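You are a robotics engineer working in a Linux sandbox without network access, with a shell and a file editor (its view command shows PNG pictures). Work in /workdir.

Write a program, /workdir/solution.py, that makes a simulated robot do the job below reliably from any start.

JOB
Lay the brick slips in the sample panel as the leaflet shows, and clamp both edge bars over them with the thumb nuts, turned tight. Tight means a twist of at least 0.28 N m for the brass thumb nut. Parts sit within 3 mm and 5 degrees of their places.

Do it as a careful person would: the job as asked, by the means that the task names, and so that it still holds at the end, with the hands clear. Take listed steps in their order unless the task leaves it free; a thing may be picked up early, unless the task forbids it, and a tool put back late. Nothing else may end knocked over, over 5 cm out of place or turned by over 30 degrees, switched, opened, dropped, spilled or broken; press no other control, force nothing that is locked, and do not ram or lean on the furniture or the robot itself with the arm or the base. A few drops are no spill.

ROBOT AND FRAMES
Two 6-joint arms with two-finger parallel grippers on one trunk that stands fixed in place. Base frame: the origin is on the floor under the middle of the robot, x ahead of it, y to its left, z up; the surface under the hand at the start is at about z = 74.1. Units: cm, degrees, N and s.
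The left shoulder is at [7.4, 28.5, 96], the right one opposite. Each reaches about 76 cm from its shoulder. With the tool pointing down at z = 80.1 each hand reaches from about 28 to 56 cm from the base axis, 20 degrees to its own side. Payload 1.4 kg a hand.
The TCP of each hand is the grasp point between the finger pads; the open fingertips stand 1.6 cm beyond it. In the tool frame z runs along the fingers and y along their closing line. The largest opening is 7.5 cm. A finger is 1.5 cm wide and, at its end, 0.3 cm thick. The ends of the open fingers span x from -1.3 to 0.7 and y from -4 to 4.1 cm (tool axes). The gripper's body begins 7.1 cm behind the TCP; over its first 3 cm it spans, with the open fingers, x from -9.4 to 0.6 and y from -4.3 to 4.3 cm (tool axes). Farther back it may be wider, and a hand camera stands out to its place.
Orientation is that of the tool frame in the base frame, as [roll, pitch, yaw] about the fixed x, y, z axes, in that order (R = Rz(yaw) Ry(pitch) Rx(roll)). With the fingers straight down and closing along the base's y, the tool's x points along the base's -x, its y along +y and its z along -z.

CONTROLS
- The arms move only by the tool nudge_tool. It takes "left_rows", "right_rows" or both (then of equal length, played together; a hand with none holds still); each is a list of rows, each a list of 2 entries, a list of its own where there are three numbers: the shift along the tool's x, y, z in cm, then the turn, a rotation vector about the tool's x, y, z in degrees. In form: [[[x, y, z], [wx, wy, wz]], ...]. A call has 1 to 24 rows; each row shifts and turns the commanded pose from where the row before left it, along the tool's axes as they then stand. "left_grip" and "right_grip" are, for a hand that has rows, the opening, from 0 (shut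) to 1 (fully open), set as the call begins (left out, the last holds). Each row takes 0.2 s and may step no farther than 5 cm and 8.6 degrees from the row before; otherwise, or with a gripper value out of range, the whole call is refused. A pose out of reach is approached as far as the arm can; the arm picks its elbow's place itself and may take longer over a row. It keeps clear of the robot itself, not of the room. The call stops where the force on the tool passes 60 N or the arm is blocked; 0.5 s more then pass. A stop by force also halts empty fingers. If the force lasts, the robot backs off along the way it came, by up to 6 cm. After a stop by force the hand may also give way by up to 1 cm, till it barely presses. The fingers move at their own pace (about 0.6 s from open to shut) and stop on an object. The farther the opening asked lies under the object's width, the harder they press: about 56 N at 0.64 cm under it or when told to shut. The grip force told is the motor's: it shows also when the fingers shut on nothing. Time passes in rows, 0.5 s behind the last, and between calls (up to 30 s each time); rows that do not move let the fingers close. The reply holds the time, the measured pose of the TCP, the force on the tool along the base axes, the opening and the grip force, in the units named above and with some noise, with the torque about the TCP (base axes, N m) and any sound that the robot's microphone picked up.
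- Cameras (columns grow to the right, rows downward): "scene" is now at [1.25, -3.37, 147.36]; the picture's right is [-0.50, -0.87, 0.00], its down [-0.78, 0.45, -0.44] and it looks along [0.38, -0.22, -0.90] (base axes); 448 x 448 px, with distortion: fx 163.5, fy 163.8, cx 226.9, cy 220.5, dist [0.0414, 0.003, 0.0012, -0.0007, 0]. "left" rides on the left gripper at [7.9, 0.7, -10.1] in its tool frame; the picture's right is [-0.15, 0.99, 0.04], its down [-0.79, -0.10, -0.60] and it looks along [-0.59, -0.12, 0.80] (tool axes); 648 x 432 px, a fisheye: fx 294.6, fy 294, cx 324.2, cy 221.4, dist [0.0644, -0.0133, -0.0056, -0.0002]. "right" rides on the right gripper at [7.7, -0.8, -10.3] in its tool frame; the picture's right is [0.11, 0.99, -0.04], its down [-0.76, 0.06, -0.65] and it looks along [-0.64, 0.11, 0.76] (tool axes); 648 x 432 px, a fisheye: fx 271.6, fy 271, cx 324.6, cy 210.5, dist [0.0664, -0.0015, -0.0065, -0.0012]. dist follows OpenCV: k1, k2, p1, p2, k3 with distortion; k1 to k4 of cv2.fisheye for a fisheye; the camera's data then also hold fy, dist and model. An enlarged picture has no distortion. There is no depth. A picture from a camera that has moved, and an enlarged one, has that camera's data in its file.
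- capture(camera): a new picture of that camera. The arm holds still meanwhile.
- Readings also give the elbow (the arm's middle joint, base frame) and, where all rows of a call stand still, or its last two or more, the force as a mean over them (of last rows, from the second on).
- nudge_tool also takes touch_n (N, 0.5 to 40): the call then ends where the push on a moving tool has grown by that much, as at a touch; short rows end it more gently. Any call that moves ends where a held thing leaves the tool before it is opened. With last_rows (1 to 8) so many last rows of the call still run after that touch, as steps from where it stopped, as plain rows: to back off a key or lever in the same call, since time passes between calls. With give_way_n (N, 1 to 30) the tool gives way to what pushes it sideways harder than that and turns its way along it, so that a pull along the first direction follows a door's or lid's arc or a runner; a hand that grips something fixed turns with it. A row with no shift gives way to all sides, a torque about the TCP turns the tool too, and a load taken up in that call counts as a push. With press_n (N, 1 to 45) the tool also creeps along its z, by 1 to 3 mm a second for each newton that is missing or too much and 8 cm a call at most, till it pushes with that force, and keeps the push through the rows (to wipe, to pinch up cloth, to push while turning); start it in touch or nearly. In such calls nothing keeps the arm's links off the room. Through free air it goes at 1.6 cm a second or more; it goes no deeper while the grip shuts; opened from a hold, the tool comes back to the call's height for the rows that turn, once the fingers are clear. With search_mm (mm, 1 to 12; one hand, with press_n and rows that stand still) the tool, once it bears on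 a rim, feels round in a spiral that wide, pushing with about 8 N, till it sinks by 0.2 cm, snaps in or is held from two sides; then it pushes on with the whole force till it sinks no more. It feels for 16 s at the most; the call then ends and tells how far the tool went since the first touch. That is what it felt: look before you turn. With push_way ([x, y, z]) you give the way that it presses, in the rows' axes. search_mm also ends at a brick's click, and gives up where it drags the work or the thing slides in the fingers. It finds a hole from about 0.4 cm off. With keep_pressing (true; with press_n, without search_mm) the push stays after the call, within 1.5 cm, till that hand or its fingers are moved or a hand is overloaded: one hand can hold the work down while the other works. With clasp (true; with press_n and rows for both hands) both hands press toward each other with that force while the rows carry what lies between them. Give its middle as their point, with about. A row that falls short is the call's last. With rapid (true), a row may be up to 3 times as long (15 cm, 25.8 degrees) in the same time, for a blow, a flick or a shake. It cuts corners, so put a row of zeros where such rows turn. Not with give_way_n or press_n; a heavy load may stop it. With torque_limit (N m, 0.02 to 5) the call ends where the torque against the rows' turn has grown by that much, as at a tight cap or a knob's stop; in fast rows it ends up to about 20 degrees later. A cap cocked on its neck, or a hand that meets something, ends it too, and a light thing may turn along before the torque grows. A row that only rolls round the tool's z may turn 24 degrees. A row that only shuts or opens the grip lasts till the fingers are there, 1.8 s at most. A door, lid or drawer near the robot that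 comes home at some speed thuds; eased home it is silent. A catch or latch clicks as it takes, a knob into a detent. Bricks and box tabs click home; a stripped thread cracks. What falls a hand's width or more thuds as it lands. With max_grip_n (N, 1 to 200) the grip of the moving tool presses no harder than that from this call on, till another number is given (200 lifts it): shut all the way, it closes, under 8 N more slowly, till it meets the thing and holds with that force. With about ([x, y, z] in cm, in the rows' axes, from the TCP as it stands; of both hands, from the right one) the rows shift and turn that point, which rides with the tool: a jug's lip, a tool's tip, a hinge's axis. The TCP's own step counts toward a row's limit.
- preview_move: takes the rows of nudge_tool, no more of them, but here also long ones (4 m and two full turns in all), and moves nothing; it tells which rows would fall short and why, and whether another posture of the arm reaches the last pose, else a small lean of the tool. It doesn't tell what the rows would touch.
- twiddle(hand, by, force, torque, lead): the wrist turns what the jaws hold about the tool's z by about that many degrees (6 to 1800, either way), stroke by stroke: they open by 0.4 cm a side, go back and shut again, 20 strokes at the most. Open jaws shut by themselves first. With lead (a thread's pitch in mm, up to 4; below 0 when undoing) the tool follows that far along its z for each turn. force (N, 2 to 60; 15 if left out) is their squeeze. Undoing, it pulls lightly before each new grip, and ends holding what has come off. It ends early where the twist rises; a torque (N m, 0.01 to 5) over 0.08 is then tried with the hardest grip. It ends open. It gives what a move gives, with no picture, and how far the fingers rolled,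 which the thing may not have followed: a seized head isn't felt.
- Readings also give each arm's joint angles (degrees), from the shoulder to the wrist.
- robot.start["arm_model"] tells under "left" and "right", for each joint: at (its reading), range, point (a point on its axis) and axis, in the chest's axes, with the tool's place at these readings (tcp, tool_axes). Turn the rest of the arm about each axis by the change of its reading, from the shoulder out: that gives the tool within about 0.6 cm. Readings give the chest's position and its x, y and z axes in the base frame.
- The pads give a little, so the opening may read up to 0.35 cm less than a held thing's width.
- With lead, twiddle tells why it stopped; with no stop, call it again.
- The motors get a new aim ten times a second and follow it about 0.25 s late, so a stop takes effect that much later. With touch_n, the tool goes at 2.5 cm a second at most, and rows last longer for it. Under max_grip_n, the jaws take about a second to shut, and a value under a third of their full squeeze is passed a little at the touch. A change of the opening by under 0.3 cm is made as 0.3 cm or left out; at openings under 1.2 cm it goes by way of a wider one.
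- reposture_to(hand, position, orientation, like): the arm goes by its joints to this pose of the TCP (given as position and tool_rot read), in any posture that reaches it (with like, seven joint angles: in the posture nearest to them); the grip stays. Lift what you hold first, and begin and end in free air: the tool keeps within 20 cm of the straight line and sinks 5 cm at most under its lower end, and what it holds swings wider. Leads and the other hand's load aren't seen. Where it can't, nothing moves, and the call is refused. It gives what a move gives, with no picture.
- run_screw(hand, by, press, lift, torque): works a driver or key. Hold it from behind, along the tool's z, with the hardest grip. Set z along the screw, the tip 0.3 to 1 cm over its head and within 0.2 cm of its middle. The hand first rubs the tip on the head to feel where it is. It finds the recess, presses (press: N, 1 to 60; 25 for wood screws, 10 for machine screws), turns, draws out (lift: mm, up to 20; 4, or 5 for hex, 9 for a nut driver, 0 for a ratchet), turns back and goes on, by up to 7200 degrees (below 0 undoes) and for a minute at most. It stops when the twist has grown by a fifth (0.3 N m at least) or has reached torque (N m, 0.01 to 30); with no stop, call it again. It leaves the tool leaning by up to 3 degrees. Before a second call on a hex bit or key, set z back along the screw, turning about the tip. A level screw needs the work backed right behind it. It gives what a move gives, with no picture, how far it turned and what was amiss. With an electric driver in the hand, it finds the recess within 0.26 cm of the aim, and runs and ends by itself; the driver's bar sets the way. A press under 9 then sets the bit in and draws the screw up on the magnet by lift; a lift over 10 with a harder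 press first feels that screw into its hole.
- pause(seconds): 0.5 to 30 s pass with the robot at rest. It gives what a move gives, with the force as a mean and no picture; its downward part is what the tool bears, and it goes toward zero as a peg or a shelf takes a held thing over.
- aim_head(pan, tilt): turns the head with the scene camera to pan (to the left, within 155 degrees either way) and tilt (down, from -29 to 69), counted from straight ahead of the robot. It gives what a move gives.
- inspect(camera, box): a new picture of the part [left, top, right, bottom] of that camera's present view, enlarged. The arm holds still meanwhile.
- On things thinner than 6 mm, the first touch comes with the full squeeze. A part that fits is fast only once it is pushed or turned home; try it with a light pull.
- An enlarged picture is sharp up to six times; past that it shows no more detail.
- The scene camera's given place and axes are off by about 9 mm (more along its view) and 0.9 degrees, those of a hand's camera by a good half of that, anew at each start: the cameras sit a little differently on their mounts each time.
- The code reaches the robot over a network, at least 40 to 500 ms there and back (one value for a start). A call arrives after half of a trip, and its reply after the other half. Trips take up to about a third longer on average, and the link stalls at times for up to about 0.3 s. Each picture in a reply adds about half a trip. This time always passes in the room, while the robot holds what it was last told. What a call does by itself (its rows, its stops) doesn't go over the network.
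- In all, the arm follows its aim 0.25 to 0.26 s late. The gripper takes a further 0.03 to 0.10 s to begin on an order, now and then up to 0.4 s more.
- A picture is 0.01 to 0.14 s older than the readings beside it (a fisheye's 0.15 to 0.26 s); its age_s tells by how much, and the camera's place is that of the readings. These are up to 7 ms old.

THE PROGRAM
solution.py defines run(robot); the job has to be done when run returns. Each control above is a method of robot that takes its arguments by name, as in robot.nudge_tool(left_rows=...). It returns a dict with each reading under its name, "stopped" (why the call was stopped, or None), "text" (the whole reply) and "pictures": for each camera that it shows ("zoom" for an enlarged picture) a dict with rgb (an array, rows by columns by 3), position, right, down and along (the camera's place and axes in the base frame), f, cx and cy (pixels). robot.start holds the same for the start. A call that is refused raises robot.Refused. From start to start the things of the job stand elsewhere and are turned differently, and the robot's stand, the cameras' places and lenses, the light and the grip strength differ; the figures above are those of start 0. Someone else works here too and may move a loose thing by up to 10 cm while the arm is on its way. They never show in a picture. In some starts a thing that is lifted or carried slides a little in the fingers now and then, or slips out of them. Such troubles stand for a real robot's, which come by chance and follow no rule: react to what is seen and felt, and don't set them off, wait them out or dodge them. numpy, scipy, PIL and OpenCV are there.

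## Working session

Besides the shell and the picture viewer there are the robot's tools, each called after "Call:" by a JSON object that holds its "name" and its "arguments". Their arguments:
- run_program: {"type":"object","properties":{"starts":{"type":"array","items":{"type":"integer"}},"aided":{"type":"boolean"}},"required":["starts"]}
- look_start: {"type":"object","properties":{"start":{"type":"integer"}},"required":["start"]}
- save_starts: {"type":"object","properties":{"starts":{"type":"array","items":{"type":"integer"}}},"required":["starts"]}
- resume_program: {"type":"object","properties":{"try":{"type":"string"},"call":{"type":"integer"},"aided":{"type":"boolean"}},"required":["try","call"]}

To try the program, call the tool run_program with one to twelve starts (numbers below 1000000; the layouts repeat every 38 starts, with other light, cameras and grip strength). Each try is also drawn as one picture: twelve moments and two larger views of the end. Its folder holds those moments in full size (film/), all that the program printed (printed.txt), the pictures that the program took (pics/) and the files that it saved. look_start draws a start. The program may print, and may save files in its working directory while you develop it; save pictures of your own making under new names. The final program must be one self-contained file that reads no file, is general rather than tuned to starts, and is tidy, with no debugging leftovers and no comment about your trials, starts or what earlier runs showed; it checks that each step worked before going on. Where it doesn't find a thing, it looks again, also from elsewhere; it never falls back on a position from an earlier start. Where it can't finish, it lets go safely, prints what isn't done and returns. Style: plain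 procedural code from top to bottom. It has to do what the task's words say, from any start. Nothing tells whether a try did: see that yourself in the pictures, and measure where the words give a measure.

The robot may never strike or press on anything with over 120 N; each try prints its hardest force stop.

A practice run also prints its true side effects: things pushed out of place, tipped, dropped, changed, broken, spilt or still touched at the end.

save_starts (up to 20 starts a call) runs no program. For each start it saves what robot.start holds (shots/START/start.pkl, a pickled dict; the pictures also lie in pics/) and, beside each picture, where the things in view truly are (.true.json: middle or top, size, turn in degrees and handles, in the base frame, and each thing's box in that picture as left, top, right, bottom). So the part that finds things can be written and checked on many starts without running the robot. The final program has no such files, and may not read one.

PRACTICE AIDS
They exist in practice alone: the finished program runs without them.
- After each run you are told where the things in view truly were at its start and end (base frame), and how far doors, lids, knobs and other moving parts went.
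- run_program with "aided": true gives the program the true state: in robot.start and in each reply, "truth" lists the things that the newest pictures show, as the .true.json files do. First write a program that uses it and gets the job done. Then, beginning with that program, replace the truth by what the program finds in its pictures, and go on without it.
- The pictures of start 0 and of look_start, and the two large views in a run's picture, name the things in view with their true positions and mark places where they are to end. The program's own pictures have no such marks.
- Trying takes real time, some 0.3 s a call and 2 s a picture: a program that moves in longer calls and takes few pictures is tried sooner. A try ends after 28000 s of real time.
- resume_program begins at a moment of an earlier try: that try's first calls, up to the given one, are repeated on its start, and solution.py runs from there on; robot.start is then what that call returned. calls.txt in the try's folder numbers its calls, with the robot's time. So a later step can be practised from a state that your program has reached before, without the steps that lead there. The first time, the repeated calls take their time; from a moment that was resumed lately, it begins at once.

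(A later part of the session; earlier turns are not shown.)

```bash
cd /workdir && n=$(grep -n "TROUBLE" runs/056_start101/out.txt | head -1 | cut -d: -f1); sed -n "$((n-25)),\$p" runs/056_start101/out.txt | cut -c1-190 | head -120
```

```text
[461 t752]   move [ 0.71 -0.16  0.51 -0.31 -1.27 -0.08] lead [ 0.75 -0.07  0.58] [1.6, 0.1, -6.2]
[462 t752]    fit#288 fit_part 0.64 [-0.   -0.    0.    0.    0.17 -0.02]
[462 t752]    fit#289 fit_part 0.69 [-0.16 -0.   -0.02  0.02 -0.03 -0.04]
[462 t752] PICKED right edge bar 4 vs plan [-0.08 -0.   -0.09  0.07 -0.29  0.44] open 3.96 4.033333333333333
[463 t757]   travel right 1 [44.3   1.69 82.18] [38. 58. 51. 60. 96. 46.]
[464 t757]    fit#290 fit_part 0.66 [-0.   -0.   -0.   -0.   -0.06 -0.01]
[464 t757]    fit#291 fit_part 0.65 [-0.03 -0.01 -0.04 -0.06  0.05 -0.04]
[464 t757]    fit#292 fit_panel 0.74 [ 0.03  0.2   0.02  0.17  0.12 -0.11]
[465 t758]   move [-0.    0.07  0.34  0.4  -0.23  0.36] lead [-0.    0.07  0.34] [9.6, 7.4, -2.8]
[465 t758]   settle True 1 [-0.    0.07  0.41  0.4  -0.23  0.36]
[466 t760]   move [-0.01  0.05 -0.16  0.34  0.05 -0.27] lead [-0.01  0.11  0.17] [10.0, 7.6, -1.6]
[467 t760]    fit#293 fit_part 0.67 [ 0.   -0.   -0.   -0.    0.   -0.02]
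[467 t760]    fit#294 fit_panel 0.73 [-0.17  0.05  0.17  0.14  0.1  -0.06]
[468 t761]   move [ 0.09  0.08  0.33  0.03 -0.1   0.33] lead [0.07 0.19 0.49] [6.8, 5.3, -2.3]
[469 t762]   move [ 0.24  0.14  0.    0.16 -0.56 -0.22] lead [0.31 0.34 0.5 ] [-2.1, -2.8, -2.1]
[470 t763]   move [-0.2  -0.21 -0.18 -0.49  0.36  0.11] lead [0.1  0.13 0.29] [-6.7, -6.3, -1.3]
[471 t764]   move [ 0.16  0.12  0.23  0.19 -0.36 -0.14] lead [0.27 0.25 0.55] [2.9, 2.0, -2.4]
[471 t764]   settle False 4 [ 0.16  0.12  0.05  0.19 -0.36 -0.14]
[472 t764]    fit#295 fit_part 0.24 [-0.   -0.   -0.   -0.    3.56 -0.05]
[472 t764]    fit#296 fit_part 0.66 [ 0.13 -0.01 -0.39  0.08 -2.38 -0.66]
[472 t764]    fit#297 fit_panel 0.73 [ 0.04 -0.02  0.02 -0.06 -0.1  -0.01]
[473 t766] STOP nudge_tool stopped in row 2 (right hand): the held thing left the tool; the commanded pose is now the measured one
[473 t766]   move [-0.62 -0.48 -1.18 -1.71  1.25 -0.32] lead [0. 0. 0.] [-1.4, -0.9, -1.8]
[474 t767]   move [ 0.03  0.03  0.05  0.1  -0.46  0.28] lead [0.04 0.02 0.12] [5.2, 2.5, 0.1]
[474 t767]   settle True 2 [ 0.03  0.03  0.05  0.1  -0.46  0.28]
[475 t767] TROUBLE in line_up the edge bar is not in the fingers
[475 t767] TROUBLE in seat_load the edge bar is not in the fingers
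[475 t767] TROUBLE in seat_one the edge bar is not in the fingers
[476 t768]   move [ 0.23  0.21  0.85  0.69 -0.68  0.36] lead [0.26 0.25 1.  ] [-2.5, -2.3, -1.4]
[477 t769]   move [-0.07 -0.03  0.28 -0.07  0.21 -0.03] lead [0.19 0.23 0.87] [0.0, -0.8, -1.9]
[479 t779]   travel right 2 [  1.49 -55.61  97.6 ] [-101.    8.   95.   74.   88.    4.]
[483 t779] SURVEY [0, 1, 2, 3, 4, 5, 6, 7, 9] [ 44.18 -20.83  73.6 ] [('t', [58.5, -26.4]), ('t', [61.1, -7.9])] MISSING
[485 t792]   travel right 2 [ 20.81 -26.07  92.2 ] [ -3. -32. 138.  71.  88. 108.]
[486 t792] SEARCH [ 19.   -32.83  73.6 ] 3 [('t', [58.5, -26.4]), ('t', [61.1, -7.9])]
[488 t803]   travel right 2 [  1.49 -55.61  97.6 ] [-102.    7.   96.   74.   89.    3.]
[491 t815]   travel left 3 [22.5  -2.77 92.2 ] [ 67.  28.  81.  73.  90. -53.]
[492 t815] SEARCH [19.   -8.83 73.6 ] 6 [('t', [58.5, -26.4]), ('t', [61.1, -7.9])]
[495 t828]   travel left 3 [ 1.49 55.61 97.6 ] [-97.   7.  96.  79.  92.   4.]
[496 t832]   travel right 1 [ 20.81 -52.07  92.2 ] [-65.   7. 108.  63.  88.  46.]
[497 t832] SEARCH [ 19.   -58.83  73.6 ] 5 [('t', [58.5, -26.4]), ('t', [61.1, -7.9])]
[498 t837]   travel right 1 [  1.49 -55.61  97.6 ] [-102.    8.   96.   75.   89.    3.]
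[500 t847]   travel left 2 [20.81 23.93 92.2 ] [ 34. -19. 131.  70.  91. -70.]
[501 t847] SEARCH [19.   17.17 73.6 ] 4 [('t', [58.5, -26.4]), ('t', [61.1, -7.9])]
[503 t857]   travel left 2 [ 1.49 55.61 97.6 ] [-97.   6.  96.  79.  93.   4.]
[504 t862]   travel right 1 [ 33.   -58.83  92.2 ] [-44.  34.  70.  73.  89. -38.]
[505 t862] SEARCH [ 40.   -58.83  73.6 ] 4 [('t', [58.5, -26.4]), ('t', [61.1, -7.9])]
[506 t866]   travel right 1 [ 33.24 -34.64  92.2 ] [ -7.  10. 105.  62.  89. -17.]
[507 t866] SEARCH [ 40.   -32.83  73.6 ] 2 [('t', [58.5, -26.4]), ('t', [61.1, -7.9])]
[508 t872]   travel right 1 [33.24 -7.02 92.2 ] [35. 24. 87. 67. 88. 55.]
[509 t872] SEARCH [40.   -8.83 73.6 ] 2 [('t', [58.5, -26.4]), ('t', [61.1, -7.9])]
[511 t884]   travel right 2 [  1.49 -55.61  97.6 ] [-102.    7.   96.   74.   89.    4.]
[513 t894]   travel left 2 [35.05 12.22 92.2 ] [23. 22. 90. 71. 91. 69.]
[514 t894] SEARCH [40.   17.17 73.6 ] 5 [('t', [58.5, -26.4]), ('t', [61.1, -7.9])]
[514 t894] SEARCH [ 62.   -58.83  73.6 ] 0 [('t', [58.5, -26.4]), ('t', [61.1, -7.9])]
[516 t904]   travel left 2 [ 1.49 55.61 97.6 ] [-97.   7.  95.  79.  93.   4.]
[518 t912]   travel right 2 [ 45.58 -37.23  92.2 ] [ -9.  38.  64.  75.  88. -18.]
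[519 t912] SEARCH [ 62.   -32.83  73.6 ] 5 [('t', [58.5, -26.4]), ('t', [61.1, -7.9])]
[520 t917]   travel right 1 [ 45.58 -13.23  92.2 ] [21. 49. 46. 82. 89. 12.]
[521 t917] SEARCH [62.   -8.83 73.6 ] 2 [('t', [58.5, -26.4]), ('t', [61.1, -7.9])]
[523 t928]   travel right 2 [  1.49 -55.61  97.6 ] [-102.    8.   95.   75.   89.    4.]
[525 t936]   travel left 2 [45.58 21.57 92.2 ] [12. 46. 51. 85. 91. -3.]
[526 t936] SEARCH [62.   17.17 73.6 ] 5 [('t', [58.5, -26.4]), ('t', [61.1, -7.9])]
[526 t936] TROUBLE in seat_one no loose edge bar is in sight
[528 t945]   travel left 2 [ 1.49 55.61 97.6 ] [-97.   6.  97.  78.  93.   4.]
[532 t945] SURVEY [0, 1, 2, 3, 4, 5, 6, 7, 9] [ 44.18 -20.83  73.6 ] [('t', [58.5, -26.4]), ('t', [61.1, -8.0])] MISSING
[534 t958]   travel right 2 [ 19.   -25.83  92.2 ] [ -1. -33. 138.  72.  88.  94.]
[535 t958] SEARCH [ 19.   -32.83  73.6 ] 3 [('t', [58.5, -26.4]), ('t', [61.1, -8.0])]
[537 t969]   travel right 2 [  1.49 -55.61  97.6 ] [-102.    7.   96.   74.   89.    4.]
[540 t981]   travel left 3 [19.   -1.83 92.2 ] [ 69.  26.  83.  72.  91. -21.]
[541 t981] SEARCH [19.   -8.83 73.6 ] 6 [('t', [58.5, -26.4]), ('t', [61.1, -8.0]), ('e', [41.6, 1.7], 'perched')]
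[541 t981] ADVANCE edge bar
[542 t986]   travel left 1 [40.8   1.71 84.3 ] [37. 47. 67. 60. 97. 35.]
[543 t986]    fit#298 fit_part 0.10 [ 1.5  -0.02 -0.11 -0.03 -3.85 -1.29]
[543 t986]    fit#299 fit_part 0.11 [ 1.39  0.01 -0.13 -1.43 -3.2  -1.14]
[543 t986]    fit#300 fit_part 0.12 [-3.82  0.25 -1.06 -4.38 -1.32 -0.58]
[543 t986]    fit#301 fit_part 0.08 [-0.21  0.2  -0.72 -5.62 -1.26 -0.55]
[543 t986] TROUBLE in seat_one the edge bar is not where it was
[544 t987]   move [ 0.  0.  0.  0. -0.  0.] lead [0. 0. 0.] [-4.1, 2.2, 0.9]
[545 t988]   move [ 0.  0.  0.  0. -0.  0.] lead [0. 0. 0.] [-2.9, 2.0, 0.2]
[547 t998]   travel left 2 [ 1.49 55.61 97.6 ] [-96.   7.  96.  79.  92.   4.]
[551 t998] SURVEY [0, 1, 2, 3, 4, 5, 6, 7, 9] [ 44.18 -20.83  73.6 ] [('t', [58.5, -26.4]), ('t', [61.1, -8.0])] MISSING
[553 t1011]   travel right 2 [ 19.   -25.83  92.2 ] [ -3. -33. 139.  72.  88.  93.]
[554 t1011] SEARCH [ 19.   -32.83  73.6 ] 3 [('t', [58.5, -26.4]), ('t', [61.1, -8.0])]
[556 t1021]   travel right 2 [  1.49 -55.61  97.6 ] [-102.    7.   96.   75.   89.    3.]
[559 t1033]   travel left 3 [20.81 -2.07 92.2 ] [ 67.  27.  82.  72.  90. -37.]
[560 t1033] SEARCH [19.   -8.83 73.6 ] 6 [('t', [58.5, -26.4]), ('t', [61.1, -8.0])]
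[563 t1046]   travel left 3 [ 1.49 55.61 97.6 ] [-97.   6.  96.  79.  93.   4.]
[564 t1050]   travel right 1 [ 20.81 -52.07  92.2 ] [-65.   6. 108.  62.  89.  46.]
[565 t1050] SEARCH [ 19.   -58.83  73.6 ] 5 [('t', [58.5, -26.4]), ('t', [61.1, -8.0])]
[566 t1056]   travel right 1 [  1.49 -55.61  97.6 ] [-102.    8.   96.   74.   89.    4.]
[568 t1065]   travel left 2 [19.   24.17 92.2 ] [ 34. -21. 133.  70.  91. -56.]
[569 t1065] SEARCH [19.   17.17 73.6 ] 4 [('t', [58.5, -26.4]), ('t', [61.1, -8.0])]
[571 t1075]   travel left 2 [ 1.49 55.61 97.6 ] [-97.   7.  96.  79.  93.   4.]
[572 t1080]   travel right 1 [ 33.94 -55.33  92.2 ] [-42.  33.  73.  72.  89.  -7.]
[573 t1080] SEARCH [ 40.   -58.83  73.6 ] 4 [('t', [58.5, -26.4]), ('t', [61.1, -8.0])]
[574 t1086]   travel right 1 [ 35.05 -27.88  92.2 ] [ -3.  11. 104.  63.  89.  48.]
[575 t1086] SEARCH [ 40.   -32.83  73.6 ] 2 [('t', [58.5, -26.4]), ('t', [61.1, -8.0]), ('e', [50.9, -44.3], 'perched')]
[575 t1086] ADVANCE edge bar
[576 t1092]   travel right 1 [ 58.04 -26.44  81.65] [ 3. 55. 59. 45. 90.  9.]
[577 t1092] NUTSEEN 0 [ 58.78 -26.43   0.07] 0.0 #302 0.86 0.40 0.34 [([61.9, -7.6, 74.9], 0), ([59.3, -26.2, 74.9], 0)]
[578 t1094]   move [-0.01  0.04 -0.09  0.17  0.12 -0.09] lead [ 0.01  0.02 -0.08] [-2.2, -0.6, 2.6]
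[579 t1094] NUTSEEN 0 [ 58.67 -26.45   0.12] 0.0 #303 0.87 0.00 0.00 [([61.9, -7.6, 74.9], 0), ([59.3, -26.2, 74.9], 0)]
[580 t1096]   move [ 0.12 -0.04  0.18 -0.13 -0.39  0.05] lead [ 0.13 -0.03  0.11] [-2.3, -0.8, 1.3]
[582 t1099]   move [ 0.45 -0.04  0.82  0.02 -0.9   0.04] lead [ 0.56 -0.12  0.95] [-0.8, -0.1, -3.2]
[583 t1099]    fit#304 fit_part 0.76 [ 0.   -0.    0.    0.02  0.09 -0.  ]
[583 t1099]    fit#305 fit_part 0.83 [ 0.03 -0.01  0.01  0.    0.04 -0.  ]
[583 t1099] PICKED right thumb nut 4 vs plan [ 0.15 -0.01  0.19 -0.23 -0.34 -0.08] open 2.62 2.7596491228070175
[585 t1106]   travel right 2 [ 25.36 -63.    79.46] [-62.  31. 106.  31.  73. -56.]
[586 t1106]    fit#306 fit_part 0.87 [-0.   -0.   -0.    0.06  0.    0.  ]
[587 t1108]   move [-0.15 -0.03 -0.06 -0.22  0.35 -0.1 ] lead [-0.14 -0.05 -0.04] [1.1, 0.0, 1.7]
[588 t1109]   move [-0.05  0.07 -0.46  0.05  0.23 -0.1 ] lead [-0.18  0.01 -0.5 ] [0.7, 0.8, 5.7]
[590 t1113]   move [ 0.1  -0.19  0.41 -0.4  -0.18  0.04] lead [ 0.06 -0.34  0.35] [0.9, 0.6, -2.1]
[590 t1113] SETDOWN right 7 [ 26. -63.]
[590 t1113] ADVANCE edge bar
[590 t1113] TROUBLE in seat_one no edge bar can be reached
[591 t1115]   move [-0.02  0.01  0.05 -0.1   0.01 -0.07] lead [ 0.05 -0.3   0.4 ] [0.5, 0.7, -2.4]
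[592 t1116]   move [ 0.21  0.08 -0.27  0.25  0.05  0.6 ] lead [ 0.11 -0.3   0.12] [-1.2, 3.3, -0.5]
[593 t1120]   travel right 1 [  1.49 -55.61  97.6 ] [-102.    8.   95.   74.   88.    3.]
[597 t1120] SURVEY [0, 1, 2, 3, 4, 5, 6, 7, 9] [ 44.18 -20.83  73.6 ] [('t', [61.1, -8.0]), ('t', [26.1, -63.0]), ('e', [50.9, -44.3], 'perched')] 
[597 t1120] ADVANCE edge bar
```

```bash
cd /workdir && cat src/b_vision.py
```

```text
# ---------------------------------------------------------------- pictures

# How the picture is expected to change across an edge, outward, in the channels of channels().
ANY, DARKER, SHADED, LIGHTER, COLDER = (0, 0, 0), (-1, 0, 0), (-1, 0.5, 0), (1, 0, 0), (0, -1, -0.5)


def channels(rgb):
    """Log brightness, red against blue, and red against green."""
    log = np.log(cv2.GaussianBlur(rgb.astype(np.float32), (0, 0), 0.7) + 30)
    return np.dstack([log @ np.float32([0.3, 0.55, 0.15]), log[..., 0] - log[..., 2], 1.5 * (log[..., 0] - log[..., 1])])


def prepared(picture):
    """A picture with its camera's stated pose, its channels and a mask of the usable pixels."""
    camera = pose(picture["position"])
    camera[:3, :3] = Rotation.from_matrix(np.transpose([picture["right"], picture["down"], picture["along"]])).as_matrix()
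    return dict(picture, camera=camera, channels=channels(picture["rgb"]), usable=np.ones(picture["rgb"].shape[:2], np.uint8))


def project(picture, points):
    """The pixels at which points of the room are seen."""
    x, y, z = np.moveaxis(apply(inv(picture["camera"]), points), -1, 0)
    if picture.get("model") == "fisheye":
        radius = np.hypot(x, y) + 1e-9
        angle = np.minimum(np.arctan2(radius, z), 1.45)
        gain = angle * np.polyval([*picture["dist"][3::-1], 1], angle ** 2) / radius
    else:
        gain = 1 / np.maximum(z, 1e-3)
    return np.stack([picture["cx"] + picture["f"] * gain * x, picture["cy"] + picture.get("fy", picture["f"]) * gain * y], -1)


def sample(image, pixels):
    """An image's values at a two-dimensional array of pixels; zero outside."""
    return cv2.remap(image, pixels.astype(np.float32), None, cv2.INTER_LINEAR)


def blot(picture, points, margin):
    """Takes what a convex body hides out of the usable pixels."""
    hull = cv2.convexHull(np.int32(np.round(np.clip(project(picture, points), -3000, 3000))))
    cv2.fillConvexPoly(picture["usable"], hull, 0)
    cv2.polylines(picture["usable"], [hull], True, 0, 2 * margin + 1)


# ---------------------------------------------------------------- edge models
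# A model is an array with a row for each edge point: its place, the edge's direction, the outward
# direction, the change expected across it, and the group (0 or 1) that it is scored in.

def line(start, end, outward, change, group, spacing=0.6):
    start, end = np.array(start, float), np.array(end, float)
    count = max(1, round(length(end - start) / spacing))
    share = (np.arange(count)[:, None] + 0.5) / count
    rest = np.r_[(end - start) / length(end - start), outward, change, group]
    return np.c_[start + share * (end - start), np.tile(rest, (count, 1))]


def circle(middle, radius, outward, change, group, count):
    angle = np.arange(count) * 2 * np.pi / count
    spoke = xyz(np.cos(angle), np.sin(angle))
    return np.c_[middle + radius * spoke, xyz(-np.sin(angle), np.cos(angle)), outward * spoke,
                 np.tile(np.r_[change, group], (count, 1))]


def box_edges(kind, eye, outline=ANY, with_foot=False):
    """The top edges of a box. A side that faces the eye shows in shade, and may show its foot."""
    box, rows = corners(kind), []
    for i in range(4):
        start, end, spacing = box[4 + i], box[4 + (i + 1) % 4], 0.35 if i % 2 else 0.6
        outward = np.cross(end - start, (0, 0, 1)) / length(end - start)
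        facing = (eye - start) @ outward / abs(eye[2] - start[2])
        rows.append(line(start, end, outward, SHADED if facing > 0.07 else outline, i % 2, spacing))
        if with_foot and facing > 0.18:
            along, rounding = (end - start) / length(end - start), 0.035 * (xyz(z=1) - outward)
            rows += [line(box[i] + rounding, box[(i + 1) % 4] + rounding, outward, ANY, i % 2, 2 * spacing),
                     line(box[i], start, -along, ANY, 1 - i % 2, 0.15 / min(facing, 0.7)),
                     line(box[(i + 1) % 4], end, along, ANY, 1 - i % 2, 0.15 / min(facing, 0.7))]
    return np.vstack(rows)


def nut_edges(eye, hole=DARKER):
    """A nut from any side: the outline of its knurled head, and its hole and collar as far as they show."""
    radius, _, height = size_of("thumb nut") * [0.5, 0.5, 1]
    collar, neck = COLLAR_RADIUS * world["scale"], COLLAR_HEIGHT * world["scale"]
    toward, slope = xyz(*eye[:2]) / length(eye[:2]), eye[2] / length(eye)

    def arc(z, size, near, group, count):
        ring = circle((0, 0, z), size, 1, ANY, group, count)
        return ring[(ring[:, 6:9] @ toward > 0) == near]

    def flanks(low, high, size, group):
        outs = [way * np.cross(toward, (0, 0, 1)) for way in (-1, 1)]
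        return [line(size * out + (0, 0, low), size * out + (0, 0, high), out, ANY, group, 0.3) for out in outs]

    rows = [arc(height, 0.93 * radius, eye[2] < height, 0, 28), arc(neck, 0.95 * radius, eye[2] > neck, 0, 20),
            *flanks(neck, 0.9 * height, 0.97 * radius, 0)]
    if abs(slope) > 0.2:
        rows.append(circle((0, 0, height * (slope > 0)), 0.3 * radius, -1, hole, slope > 0, 14))
    if slope < 0.2:
        rows += [arc(0, collar, True, 1, 20), *flanks(0, neck, collar, 1)]
    if slope < 0:
        rows.append(arc(neck, collar, True, 1, 20))
    return np.vstack(rows)


def part_edges(kind, eye, loose):
    if kind == "thumb nut":
        return nut_edges(eye)
    rows, scale = [box_edges(kind, eye, ANY, loose)], world["scale"]
    if kind == "edge bar":
        rows += [circle(xyz(x, 0, 0.95) * scale, radius * scale, -1, ANY, 1, 10)
                 for x, radius in ((-7, 0.39), (0, 0.49), (7, 0.39))]
    return np.vstack(rows)


def carried(edges, T):
    turned = [edges[:, i:i + 3] @ T[:3, :3].T for i in (3, 6)]
    return np.c_[apply(T, edges[:, :3]), turned[0], turned[1], edges[:, 9:]]


def in_sight(points, eye, low, high):
    """Which points a box between two corners does not hide from the eye."""
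    low, high = (np.array([low, high])[:, None] - eye) / (points - eye + 1e-9)
    enter, leave = np.minimum(low, high).max(1), np.maximum(low, high).min(1)
    return (enter > leave) | (enter > 1) | (leave < 0)


def unhidden(edges, eye, solids):
    """The edge points that none of the solids, given as (kind, pose), hides from the eye."""
    for kind, T in solids:
        box = corners(kind, 0.12)
        edges = edges[in_sight(apply(inv(T), edges[:, :3]), apply(inv(T), eye), box[0], box[6] + (0, 0, 0.1))]
    return edges


def panel_solids():
    """The rails and the parts that are in place, in the panel's frame."""
    rails = [("rail", pose((way * RAIL_X * world["scale"], 0, 0))) for way in (-1, 1)]
    return rails + [(SEATS[seat][0], T) for seat, T in world["seated"].items()]


def panel_edges(eye):
    """The edges of the panel as far as it is built."""
    scale, rows = world["scale"], []
    for seat, (kind, place, _) in enumerate(SEATS[:8]):
        rim = corners(kind, POCKET_PLAY * scale)[:4] + xyz(*place[:2], POCKET_RIM) * scale
        for i in range(4):
            start, end = rim[i], rim[(i + 1) % 4]
            inward = np.cross((0, 0, 1), end - start) / length(end - start)
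            if seat not in world["seated"] and (eye - start) @ inward > -0.8 * (eye[2] - start[2]):
                rows.append(line(start, end, inward, DARKER, i % 2, 0.7 if i % 2 else 1.2))
    border = box_edges("panel", eye)
    rows.append(border[border[:, 12] == 0][::2])
    solids = panel_solids()
    rows = [unhidden(np.vstack(rows), eye, solids)]
    for i, (kind, T) in enumerate(solids):
        if kind != "thumb nut":
            edges = carried(box_edges(kind, apply(inv(T), eye), COLDER if kind == "rail" else ANY), T)
            edges[:, 12] = np.abs(edges[:, 4]) > 0.7
            rows.append(unhidden(edges[::2] if kind == "rail" else edges, eye, solids[:i] + solids[i + 1:]))
    return np.vstack(rows)


def finger_edges(_eye):
    """The outline of the open fingers, in the tool's frame."""
    outer = [(0.7, 3.95, 0.98), (0.7, 4.11, 0.04), (0.7, 4.3, -1), (0.7, 4.6, -2.05), (0.7, 5.03, -3.09), (0.7, 5.48, -4.14)]
    inner = [(-0.88, 3.75, 0.8), (-1.9, 3.75, -0.4), (-2.51, 3.75, -1.4), (-3.08, 3.75, -2.4), (-3.82, 3.75, -3.4)]
    tip = [(0.33, 4.0, 1.62), (0.33, 4.08, 1.62)]
    rows = []
    for mirror in ((1, -1, 1), (1, 1, 1)):
        for points, outward, spacing in ((outer, (0, 1, 0), 0.3), (inner, (0, -1, 0), 0.4), (tip, (0, 0, 1), 0.02)):
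            points = np.multiply(points, mirror)
            rows += [line(a, b, np.multiply(outward, mirror), LIGHTER, mirror[1] > 0, spacing) for a, b in zip(points, points[1:])]
    return np.vstack(rows)


# ---------------------------------------------------------------- fitting a model to a picture

def edge_pixels(picture, T, edges, pivot):
    """Each edge point's pixel, its outward normal there, and how far along that normal it goes
    for each cm and degree that the model moves about the pivot."""
    pixels = project(picture, apply(T, edges[:, :3]))
    rate = np.stack([(project(picture, apply(T, edges[:, :3] + 1e-3 * axis)) - pixels) / 1e-3 for axis in np.eye(3)], -1)
    along = np.einsum("nij,nj->ni", rate, edges[:, 3:6])
    normal = along[:, ::-1] * [1, -1] / (length(along)[:, None] + 1e-9)
    normal *= np.sign(np.einsum("ni,nij,nj->n", normal, rate, edges[:, 6:9]))[:, None]
    shift = np.einsum("ni,nij->nj", normal, rate)
    return pixels, normal, np.c_[shift, np.radians(np.cross(edges[:, :3] - pivot, shift))]


def edges_near(picture, pixels, normal, change, reach, tint):
    """Offsets and strengths of the strongest image edges along each normal, and where the
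    search line is in view."""
    steps = np.arange(-reach - 2, reach + 3)
    track = pixels[:, None] + steps[:, None] * normal[:, None]
    beside = normal[:, None, ::-1] * [1.5, -1.5]
    profile = sum(sample(picture["channels"], track + i * beside) for i in (-1, 0, 1))
    slope = (profile[:, 2:] - profile[:, :-2]) / 6
    agreement = (slope * change[:, None]).sum(2)
    size = np.where(change[:, :1] != 0, np.maximum(agreement, 0), length(slope) * np.where(agreement >= 0, 1, 0.2))
    usable = (sample(picture["usable"], track - beside) & sample(picture["usable"], track + beside)) > 0
    usable = usable[:, :-4] & usable[:, 4:]
    before, here, after = size[:, :-2], size[:, 1:-1], size[:, 2:]
    peak = (here > before) & (here >= after) & usable
    strength = peak * here ** 2 / (here ** 2 + 0.012 ** 2) * (0.6 + 0.4 * here / (here + 0.05))
    if tint is not None:
        strength *= 0.1 + 0.9 / (1 + (length(profile[:, :-4, 1:] / 3 - tint) / 0.2) ** 6)
    offset = np.where(peak, steps[2:-2] + 0.5 * (before - after) / np.minimum(before - 2 * here + after, -1e-9), 1e3)
    best = np.argsort(-strength, 1)[:, :6]
    return np.take_along_axis(offset, best, 1), np.take_along_axis(strength, best, 1), usable


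def search_step(rate, offset, strength, so_far, width):
    """A narrowing random search for the move that lays the most model points on image edges."""
    random = np.random.default_rng(0)
    moves, step, spread = np.zeros((1, 6)), 1.2 * width, length(rate)
    grid = np.arange(-64, 65, dtype=np.float32)
    while step * np.median(spread) > 1:
        moves = np.r_[moves, moves[random.integers(len(moves), size=1000)] + step * random.normal(size=(1000, 6))]
        slack = np.maximum(0.6 * step * spread, 2.4)[:, None, None]
        worth = (strength[:, None] * np.maximum(0, 1 - np.abs(grid[:, None] - offset[:, None]) / slack)).max(2)
        cell = np.clip(moves @ rate.T + 64.5, 0, 128).astype(int) + len(grid) * np.arange(len(rate))
        score = worth.ravel()[cell].mean(1) - 0.002 * ((moves + so_far) ** 2).sum(1)
        moves, step = moves[np.argsort(-score)[:30]], 0.55 * step
    return moves[0]


def fit(picture, guess, model, spread, pivot=(0, 0, 0), tint=None):
    """Lays an edge model on a picture. model(eye) gives its edges, and spread how far the guess
    may be off along and about its own axes; tint is the colour to be found inside the edges. Gives
    the pose and a score from 0 to 1: the share of the edges in view that were found, in the worse
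    of the two groups."""
    pivot, spread = np.array(pivot, float), np.array(spread, float)
    move, T, eye = np.zeros(6), guess, picture["camera"][:3, 3]
    for width, slacks in ((1, (4, 3)), (0.3, (3, 2, 1.5)), (0.08, (2, 1.5)), (0, (1.5, 1, 1)), (0, (1, 1))):
        edges = model(apply(inv(T), eye))
        edges = edges[in_sight(apply(T, edges[:, :3]), eye, *TRUNK_PLATE)]
        if len(edges) < 8:
            return guess, 0.0
        pixels, normal, rate = edge_pixels(picture, T, edges, pivot)
        rate = rate * spread
        reach = int(4 + width * min(56, 3 * np.percentile(length(rate), 90)))
        offset, strength, usable = edges_near(picture, pixels, normal, edges[:, 9:12], reach, tint)
        keep = usable.any(1)
        if keep.sum() < 8:
            return guess, 0.0
        rate, offset, strength = rate[keep], offset[keep], strength[keep]
        step, rows = search_step(rate, offset, strength, move, width), np.arange(len(rate))
        for slack in slacks:
            miss = offset - (rate @ step)[:, None]
            nearest = (strength * np.exp(-0.5 * (miss / (slack + 0.5)) ** 2)).argmax(1)
            miss = miss[rows, nearest]
            weight = strength[rows, nearest] * np.exp(-0.5 * (miss / slack) ** 2)
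            step = step + np.linalg.solve(rate.T @ (rate * weight[:, None]) + np.eye(6), rate.T @ (weight * miss) - move - step)
        move = move + step
        T = guess @ pose(pivot + (move * spread)[:3], (move * spread)[3:]) @ pose(-pivot)
    in_view, group = usable[keep, reach], edges[keep, 12]
    return T, min(weight[in_view & (group == i)].sum() / max((in_view & (group == i)).sum(), 6) for i in (0, 1))


def top_pixels(picture, kind, T):
    face = corners(kind)[6] * xyz(*np.meshgrid(np.linspace(-0.9, 0.9, 15), np.linspace(-0.8, 0.8, 7)), 1)
    return project(picture, apply(T, face))


def top_colour(picture, kind, T):
    """The median of the channels over a part's top."""
    pixels = top_pixels(picture, kind, T)
    seen = sample(picture["channels"], pixels)[sample(picture["usable"], pixels) > 0]
    return np.median(seen, 0) if len(seen) else np.zeros(3)


def fit_part(picture, kind, guess, spread, pivot=None, loose=True):
    """A nut on its rim lets light through its hole. One that is upside down shows faint edges, but a very dark hole."""
    pivot = xyz(z=size_of(kind)[2]) if pivot is None else pivot
    if kind != "thumb nut":
        return fit(picture, guess, lambda eye: part_edges(kind, eye, loose), spread, pivot, top_colour(picture, kind, guess)[1:])
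    if tipping(guess) == 0:
        return fit(picture, guess, nut_edges, (*spread[:3], 0.5, 0.5, 0), pivot)
    if tipping(guess) == 90:
        return fit(picture, guess, lambda eye: nut_edges(eye, ANY), (0.15, *spread[:2], 6, 0.5, 0), pivot)
    T, score = fit(picture, guess, nut_edges, (*spread[:2], 0.06, 0.5, 0.5, 0), pivot)
    rings = np.array([circle((0, 0, 0), radius, 1, ANY, 0, 12)[:, :3] for radius in (0.15, 0.56)])
    hole, collar = sample(picture["channels"], project(picture, apply(T, rings)))[..., 0].mean(1)
    return T, score + np.clip(collar - hole - 0.3, -0.3, 0.15)
```

```bash
cd /workdir && cat src/c_survey.py
```

```text
# ---------------------------------------------------------------- finding things

FAR_ABOVE = np.array([1, 0, 1e3])
MAP_BORDER = 80
CLUTTER_HEIGHT = 5.5
LOOKS = {"yellow slip": "yellow", "red slip": "red", "half slip": "red", "edge bar": "grey", "thumb nut": "brass"}
# What a part must show at least: its weakest side, its fit, the share of it in view and the share in its colour.
SIGNS = {"yellow slip": (0.03, 0.35, 0.65, 0.9), "red slip": (0.03, 0.35, 0.65, 0.95), "half slip": (0.25, 0.5, 0.75, 0.9),
         "edge bar": (0.03, 0.58, 0.65, 0.7), "thumb nut": (0.03, 0.62, 0.9, 0.15)}


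def plan_view(pictures):
    """Joins pictures taken from one place into one that looks straight down. At the height of
    the parts' tops it has two pixels to each cell of the map."""
    eye, cell, level = pictures[0]["camera"][:3, 3], MAP_CELL / 2, table_height() + 1.4
    points = xyz(*np.indices(2 * np.array(MAP_SHAPE))) * cell + (*MAP_CORNER, level)
    rgb, usable = np.zeros(points.shape, np.uint8), np.zeros(points.shape[:2], np.uint8)
    for picture in pictures:
        pixels = project(picture, points)
        seen = sample(cv2.erode(picture["usable"], disc(2), borderValue=0), pixels) > 0
        rgb[seen], usable[seen] = sample(picture["rgb"], pixels)[seen], 1
    cy, cx = (eye[:2] - MAP_CORNER) / cell
    view = prepared(dict(rgb=rgb, position=eye, right=(0, 1, 0), down=(1, 0, 0), along=(0, 0, -1),
                         f=(eye[2] - level) / cell, cx=cx, cy=cy))
    view["usable"] = cv2.erode(usable, disc(3))
    blot(view, TRUNK, 5)
    return view


def edge_maps(view):
    """Maps of how clear an edge there is, for normals 15 degrees apart."""
    slope, maps = np.stack(np.gradient(view["channels"], axis=(0, 1)), -1), []
    for angle in np.radians(np.arange(0, 180, 15)):
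        across, along = length(slope @ (np.cos(angle), np.sin(angle))), length(slope @ (np.sin(angle), -np.cos(angle)))
        clear = np.where(view["usable"], across ** 2 / (across ** 2 + 4 * along ** 2 + 0.02 ** 2), 0.2)
        maps.append(np.pad(cv2.GaussianBlur(np.float32(clear), (0, 0), 1.2)[::2, ::2], MAP_BORDER))
    return maps


def best_places(maps, edges, turns, where=True, least=0.0):
    """Tries a flat edge model all over the map. Gives the poses where it matches, the best first.
    Even the weakest of its four sides has to be clearer than least."""
    best, best_turn = np.zeros((2, *MAP_SHAPE))
    normals = np.degrees(np.arctan2(edges[:, 7], edges[:, 6]))
    sides = np.round(normals / 90).astype(int) % 4
    for turn in turns:
        clear = np.zeros((4, *MAP_SHAPE), np.float32)
        cells = np.round(apply(pose(turn=(0, 0, turn)), edges[:, :3]) / MAP_CELL).astype(int) + MAP_BORDER
        for (x, y, _), normal, side in zip(cells, normals, sides):
            clear[side] += maps[round((normal + turn) / 15) % 12][x:x + MAP_SHAPE[0], y:y + MAP_SHAPE[1]]
        clear /= np.bincount(sides)[:, None, None]
        score = clear.mean(0) * (clear.min(0) > least) * where
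        best, best_turn = np.maximum(best, score), np.where(score > best, turn, best_turn)
    peak = (best == cv2.dilate(best, disc(5))) & (best > 0)
    return pose(xyz(*map_points()[peak].T, table_height()), xyz(z=best_turn[peak]))[np.argsort(-best[peak])]


def head_view(robot):
    """The table as the head camera sees it, from a row of enlarged pictures."""
    lens, pictures = robot.start["pictures"]["scene"], []
    width = int(0.84 * lens["f"])
    top = int(lens["cy"] - 0.42 * width)
    for left in np.linspace(0, lens["rgb"].shape[1] - width, 4).astype(int).tolist():
        picture = prepared(robot.inspect(camera="scene", box=[left, top, left + width, top + width])["pictures"]["zoom"])
        pictures.append(dict(picture, camera=world["head error"] @ picture["camera"]))
    return plan_view(pictures)


def on_map(view, image):
    """What an image of the view shows at each cell of the table top."""
    return sample(np.float32(image), project(view, xyz(*np.moveaxis(map_points(), -1, 0), table_height())))


def table_colour(view):
    bare = (on_map(view, view["usable"]) > 0.9) & world["table"] & (world["room"] > 2)
    if bare.sum() < 100:
        raise Trouble("the table is not in sight")
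    return np.percentile(on_map(view, view["channels"])[bare], 40, axis=0)


def colours(view):
    """The view's channels against the grey of the panel, whatever the camera's colour cast."""
    return cv2.GaussianBlur(view["channels"], (0, 0), 1) - table_colour(view) + world["table tint"]


def has_colour(kind, colour):
    light, warm, red = np.moveaxis(colour, -1, 0)
    if LOOKS[kind] == "grey":
        return (light < 0) & (np.hypot(warm + 0.04, 1.5 * (red + 0.01)) < 0.1)
    if LOOKS[kind] == "red":
        return (red > 0.07) & (red > 0.62 * warm)
    return (warm > 0.06) & (red < 0.62 * warm)


def guess_panel(maps):
    return best_places(maps, panel_edges(FAR_ABOVE)[::3], np.arange(-180, 0, 2))[0]


def set_scale(scale):
    """A larger kit lies farther from the head camera."""
    world["panel"][:3, 3] = world["head"] + (world["panel"][:3, 3] - world["head"]) * scale / world["scale"]
    world.update({"scale": scale, "table height": world["panel"][2, 3]})


def find_panel(robot):
    """Finds the panel. That it lies level gives the error of the head camera's axes, and the
    table's rough height gives a rough scale."""
    view = head_view(robot)
    maps, eye, fits = edge_maps(view), view["camera"][:3, 3], []
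    for world["scale"] in np.arange(0.88, 1.16, 0.03):
        fits.append((*fit(view, guess_panel(maps), panel_edges, (0.7, 0.7, 1.5, 0.7, 0.7, 1)), world["scale"]))
    panel, score, world["scale"] = max(fits, key=lambda found: found[1])
    if score < 0.4:
        raise Trouble("the panel is not in sight")
    world["table tint"] = table_colour(view) - top_colour(view, "panel", panel)
    error = pose(eye, np.degrees(np.cross(panel[:3, 2], (0, 0, 1)))) @ pose(-eye)
    world.update({"panel": error @ panel, "head": eye, "head error": error})
    set_scale(world["scale"] * (eye[2] - table_height()) / (eye[2] - world["panel"][2, 3]))


def find_leaflets(view):
    """The standing leaflets, each as the four corners of its foot and the two of its ridge."""
    colour, tint = on_map(view, colours(view)), world["table tint"][1:]
    paper = (length(colour[..., 1:] - 0.17 * tint) < 0.36 * length(tint)) & (colour[..., 0] > -0.25)
    paper &= (on_map(view, view["usable"]) > 0.9) & ~map_patch(apply(world["panel"], corners("panel", 1.2)))
    leaflets = []
    for outline in cv2.findContours(cv2.morphologyEx(np.uint8(paper), cv2.MORPH_OPEN, np.ones((3, 3))), cv2.RETR_EXTERNAL, cv2.CHAIN_APPROX_SIMPLE)[0]:
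        hull = MAP_CORNER + MAP_CELL * cv2.approxPolyDP(cv2.convexHull(outline), 2.5, True)[:, 0, ::-1]
        if cv2.contourArea(outline) * MAP_CELL ** 2 > 80 and hull[:, 0].min() > 35:
            sides = np.roll(hull, -1, 0) - hull
            front = np.argmax(sides[:, 1] - 2 * np.abs(sides[:, 0]) - 3 * (hull[:, 0] + sides[:, 0] / 2))
            along = xyz(*sides[front]) / length(sides[front])
            back = np.cross(along, (0, 0, 1)) * np.clip(length(sides[front]), 38, 50)
            profile = np.array([0 * back, 0.46 * back, 0.23 * back + xyz(z=0.63 * length(back))])
            leaflets.append(xyz(*hull[front], table_height()) + np.r_[profile, profile + xyz(*sides[front])])
    return leaflets


def share(view, mask, kind, T):
    """How much of a part's top lies on the mask."""
    return sample(np.float32(mask), top_pixels(view, kind, T)).mean()


def footprint(kind, T, margin=0.0):
    return map_patch(apply(T, corners(kind, margin)))


def candidates(view, lenience):
    """What has the outline and the colour of a part, as (score, kind, pose), the best first."""
    maps, colour, found = edge_maps(view), colours(view), []
    near = length(map_points() - world["panel"][:2, 3]) < 70
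    for kind in filter(is_missing, KINDS):
        least_clear, least_score, least_seen, least_coloured = SIGNS[kind]
        coloured, edges = has_colour(kind, colour) & (view["usable"] > 0), part_edges(kind, FAR_ABOVE, False)
        where = near & (cv2.blur(np.float32(coloured), (13, 13))[::2, ::2] > 0.7 * least_coloured)
        for guess in best_places(maps, edges, np.arange(0, 1 if kind == "thumb nut" else 180, 3), where, least_clear)[:16]:
            T, score = fit(view, guess, lambda _: edges, (0.4, 0.4, 0.5, 0, 0, 2 * (kind != "thumb nut")))
            seen = share(view, view["usable"], kind, T)
            if score + lenience > least_score and seen > least_seen and share(view, coloured, kind, T) > least_coloured * seen:
                found.append((score + 0.3 * seen, kind, T))
    return sorted(found, key=lambda candidate: -candidate[0])


def overlap(part, others, margin=0.0):
    """The share of a part's footprint that lies on others of its colour, given as (kind, pose)."""
    cells = footprint(part["kind"], part["pose"])
    alike = [footprint(kind, T, margin) for kind, T in others if LOOKS[kind] == LOOKS[part["kind"]]]
    return (cells & np.any(alike, 0)).sum() / max(cells.sum(), 1)


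def is_seated(part):
    return overlap(part, [(SEATS[seat][0], world["panel"] @ T) for seat, T in world["seated"].items()], 0.6) > 0.8


def add_part(part):
    """Notes a loose part, if one of its kind is missing and it isn't one that is known already."""
    loose = [(other["kind"], other["pose"]) for other in world["parts"]]
    if is_missing(part["kind"]) and not is_seated(part) and overlap(part, loose) < 0.3:
        world["parts"].append(part)


def covered(view, bodies, margin):
    """The pixels of a view that bodies, given as (kind, pose), cover."""
    rest = dict(view, usable=np.ones_like(view["usable"]))
    for kind, T in bodies:
        blot(rest, apply(T, corners(kind)), margin)
    return rest["usable"] == 0


def note_backdrop(view):
    """Keeps the colours of the table without the loose parts, and of the panel as it is now."""
    backdrop, panel = world.setdefault("backdrop", colours(view)), covered(view, [("panel", world["panel"])], 15)
    backdrop[panel] = colours(view)[panel]
    backdrop[covered(view, [(part["kind"], part["pose"]) for part in world["parts"]], 4)] = world["table tint"]


def stray_nuts(view):
    """The patches of brass that are not in the backdrop, as candidates: a nut may have tipped or dropped."""
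    colour, backdrop = colours(view), world["backdrop"]
    change = length(colour - np.clip(colour, cv2.erode(backdrop, disc(2)), cv2.dilate(backdrop, disc(2))))
    seated = covered(view, [(kind, world["panel"] @ T) for kind, T in panel_solids() if kind == "thumb nut"], 3)
    new = np.float32((change > 0.08) & has_colour("thumb nut", colour) & ~seated & view["usable"])
    _, _, sizes, middles = cv2.connectedComponentsWithStats(np.uint8(cv2.blur(new, (7, 7)) > 0.4))
    found = [(min(area / 5, 5 / area), "thumb nut", pose(xyz(*MAP_CORNER + middle[::-1] * MAP_CELL / 2, table_height())))
             for area, middle in zip(sizes[:, -1] * MAP_CELL ** 2 / 4, middles) if 1 < area < 20]
    return sorted(found, key=lambda candidate: -candidate[0])


def note_parts(view, found):
    """Notes the candidates of a view as loose parts. One that lies on the panel is nearer the camera by its height."""
    for _, kind, T in found:
        support = np.percentile(panel_heights()[footprint(kind, T, -0.6)], [20, 80]).mean()
        ray = apply(T, xyz(z=size_of(kind)[2])) - view["camera"][:3, 3]
        add_part({"kind": kind, "pose": pose(ray / ray[2] * (table_height() + support - T[2, 3])) @ T, "perched": support > 0})


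def map_table(view):
    """Maps the bare table, and as clutter the leaflets and whatever else is not of the kit."""
    colour, tint = colours(view), world["table tint"][1:]
    smooth = length(np.concatenate(np.gradient(colour, axis=(0, 1)), -1)) < 0.02
    seen = on_map(view, view["usable"]) > 0.9
    bare = seen & (on_map(view, smooth & (colour[..., 1:] @ tint > 0.5 * tint @ tint)) > 0.9)
    panel = footprint("panel", world["panel"], 4)
    kit = np.any([footprint(part["kind"], part["pose"], 2.6) for part in world["parts"]] + [panel], 0)
    _, labels = cv2.connectedComponents(cv2.morphologyEx(np.uint8(bare | panel), cv2.MORPH_OPEN, disc(3)))
    top = np.uint8(map_patch(map_points()[labels == map_value(labels, world["panel"][:3, 3])]))
    things = cv2.morphologyEx(np.uint8(seen & ~bare & ~kit) & cv2.erode(top, disc(5 / MAP_CELL)), cv2.MORPH_OPEN, disc(2))
    world["table"], world["clutter"] = (bare | kit) & (cv2.erode(top, disc(2)) > 0), CLUTTER_HEIGHT * things
    for leaflet in world["leaflets"]:
        rise = leaflet[2] - leaflet[0]
        height = rise[2] * (1 - np.abs((map_points() - leaflet[2, :2]) @ rise[:2]) / (rise[:2] @ rise[:2]))
        world["clutter"] = np.maximum(world["clutter"], map_patch(leaflet) * height)


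def survey(robot):
    """Brings all that is known of the table up to date from the head camera. What is hidden from
    it, or still shows its colour, stays where it was."""
    view = head_view(robot)
    guesses = (world["panel"], guess_panel(edge_maps(view)))
    panel, score = max((fit(view, guess, panel_edges, (0.5, 0.5, 0, 0, 0, 1)) for guess in guesses), key=lambda found: found[1])
    if score > 0.3 and not is_within(gap(world["panel"], panel), 0.3, 1, 0.6):
        world["panel"] = panel
    world["leaflets"] = find_leaflets(view)
    for leaflet in world["leaflets"]:
        blot(view, leaflet, 3)
    colour = colours(view)
    possible = {kind: has_colour(kind, colour) | (view["usable"] == 0) for kind in KINDS}

    def presence(kind, T):
        return share(view, possible[kind], kind, T) / SIGNS[kind][3]

    world["seated"] = {seat: T for seat, T in world["seated"].items() if presence(SEATS[seat][0], world["panel"] @ T) > 0.25}
    known, world["parts"] = world["parts"], []
    note_parts(view, candidates(view, 0))
    for part in known:
        if presence(part["kind"], part["pose"]) > 0.8:
            add_part(part)
    if world["gauged"] and not world["nuts' turn"]:
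        note_backdrop(view)
        world["nuts' turn"] = not any(map(open_seats, KINDS[:-1]))
    if world["nuts' turn"]:
        note_parts(view, stray_nuts(view))
    map_table(view)
```

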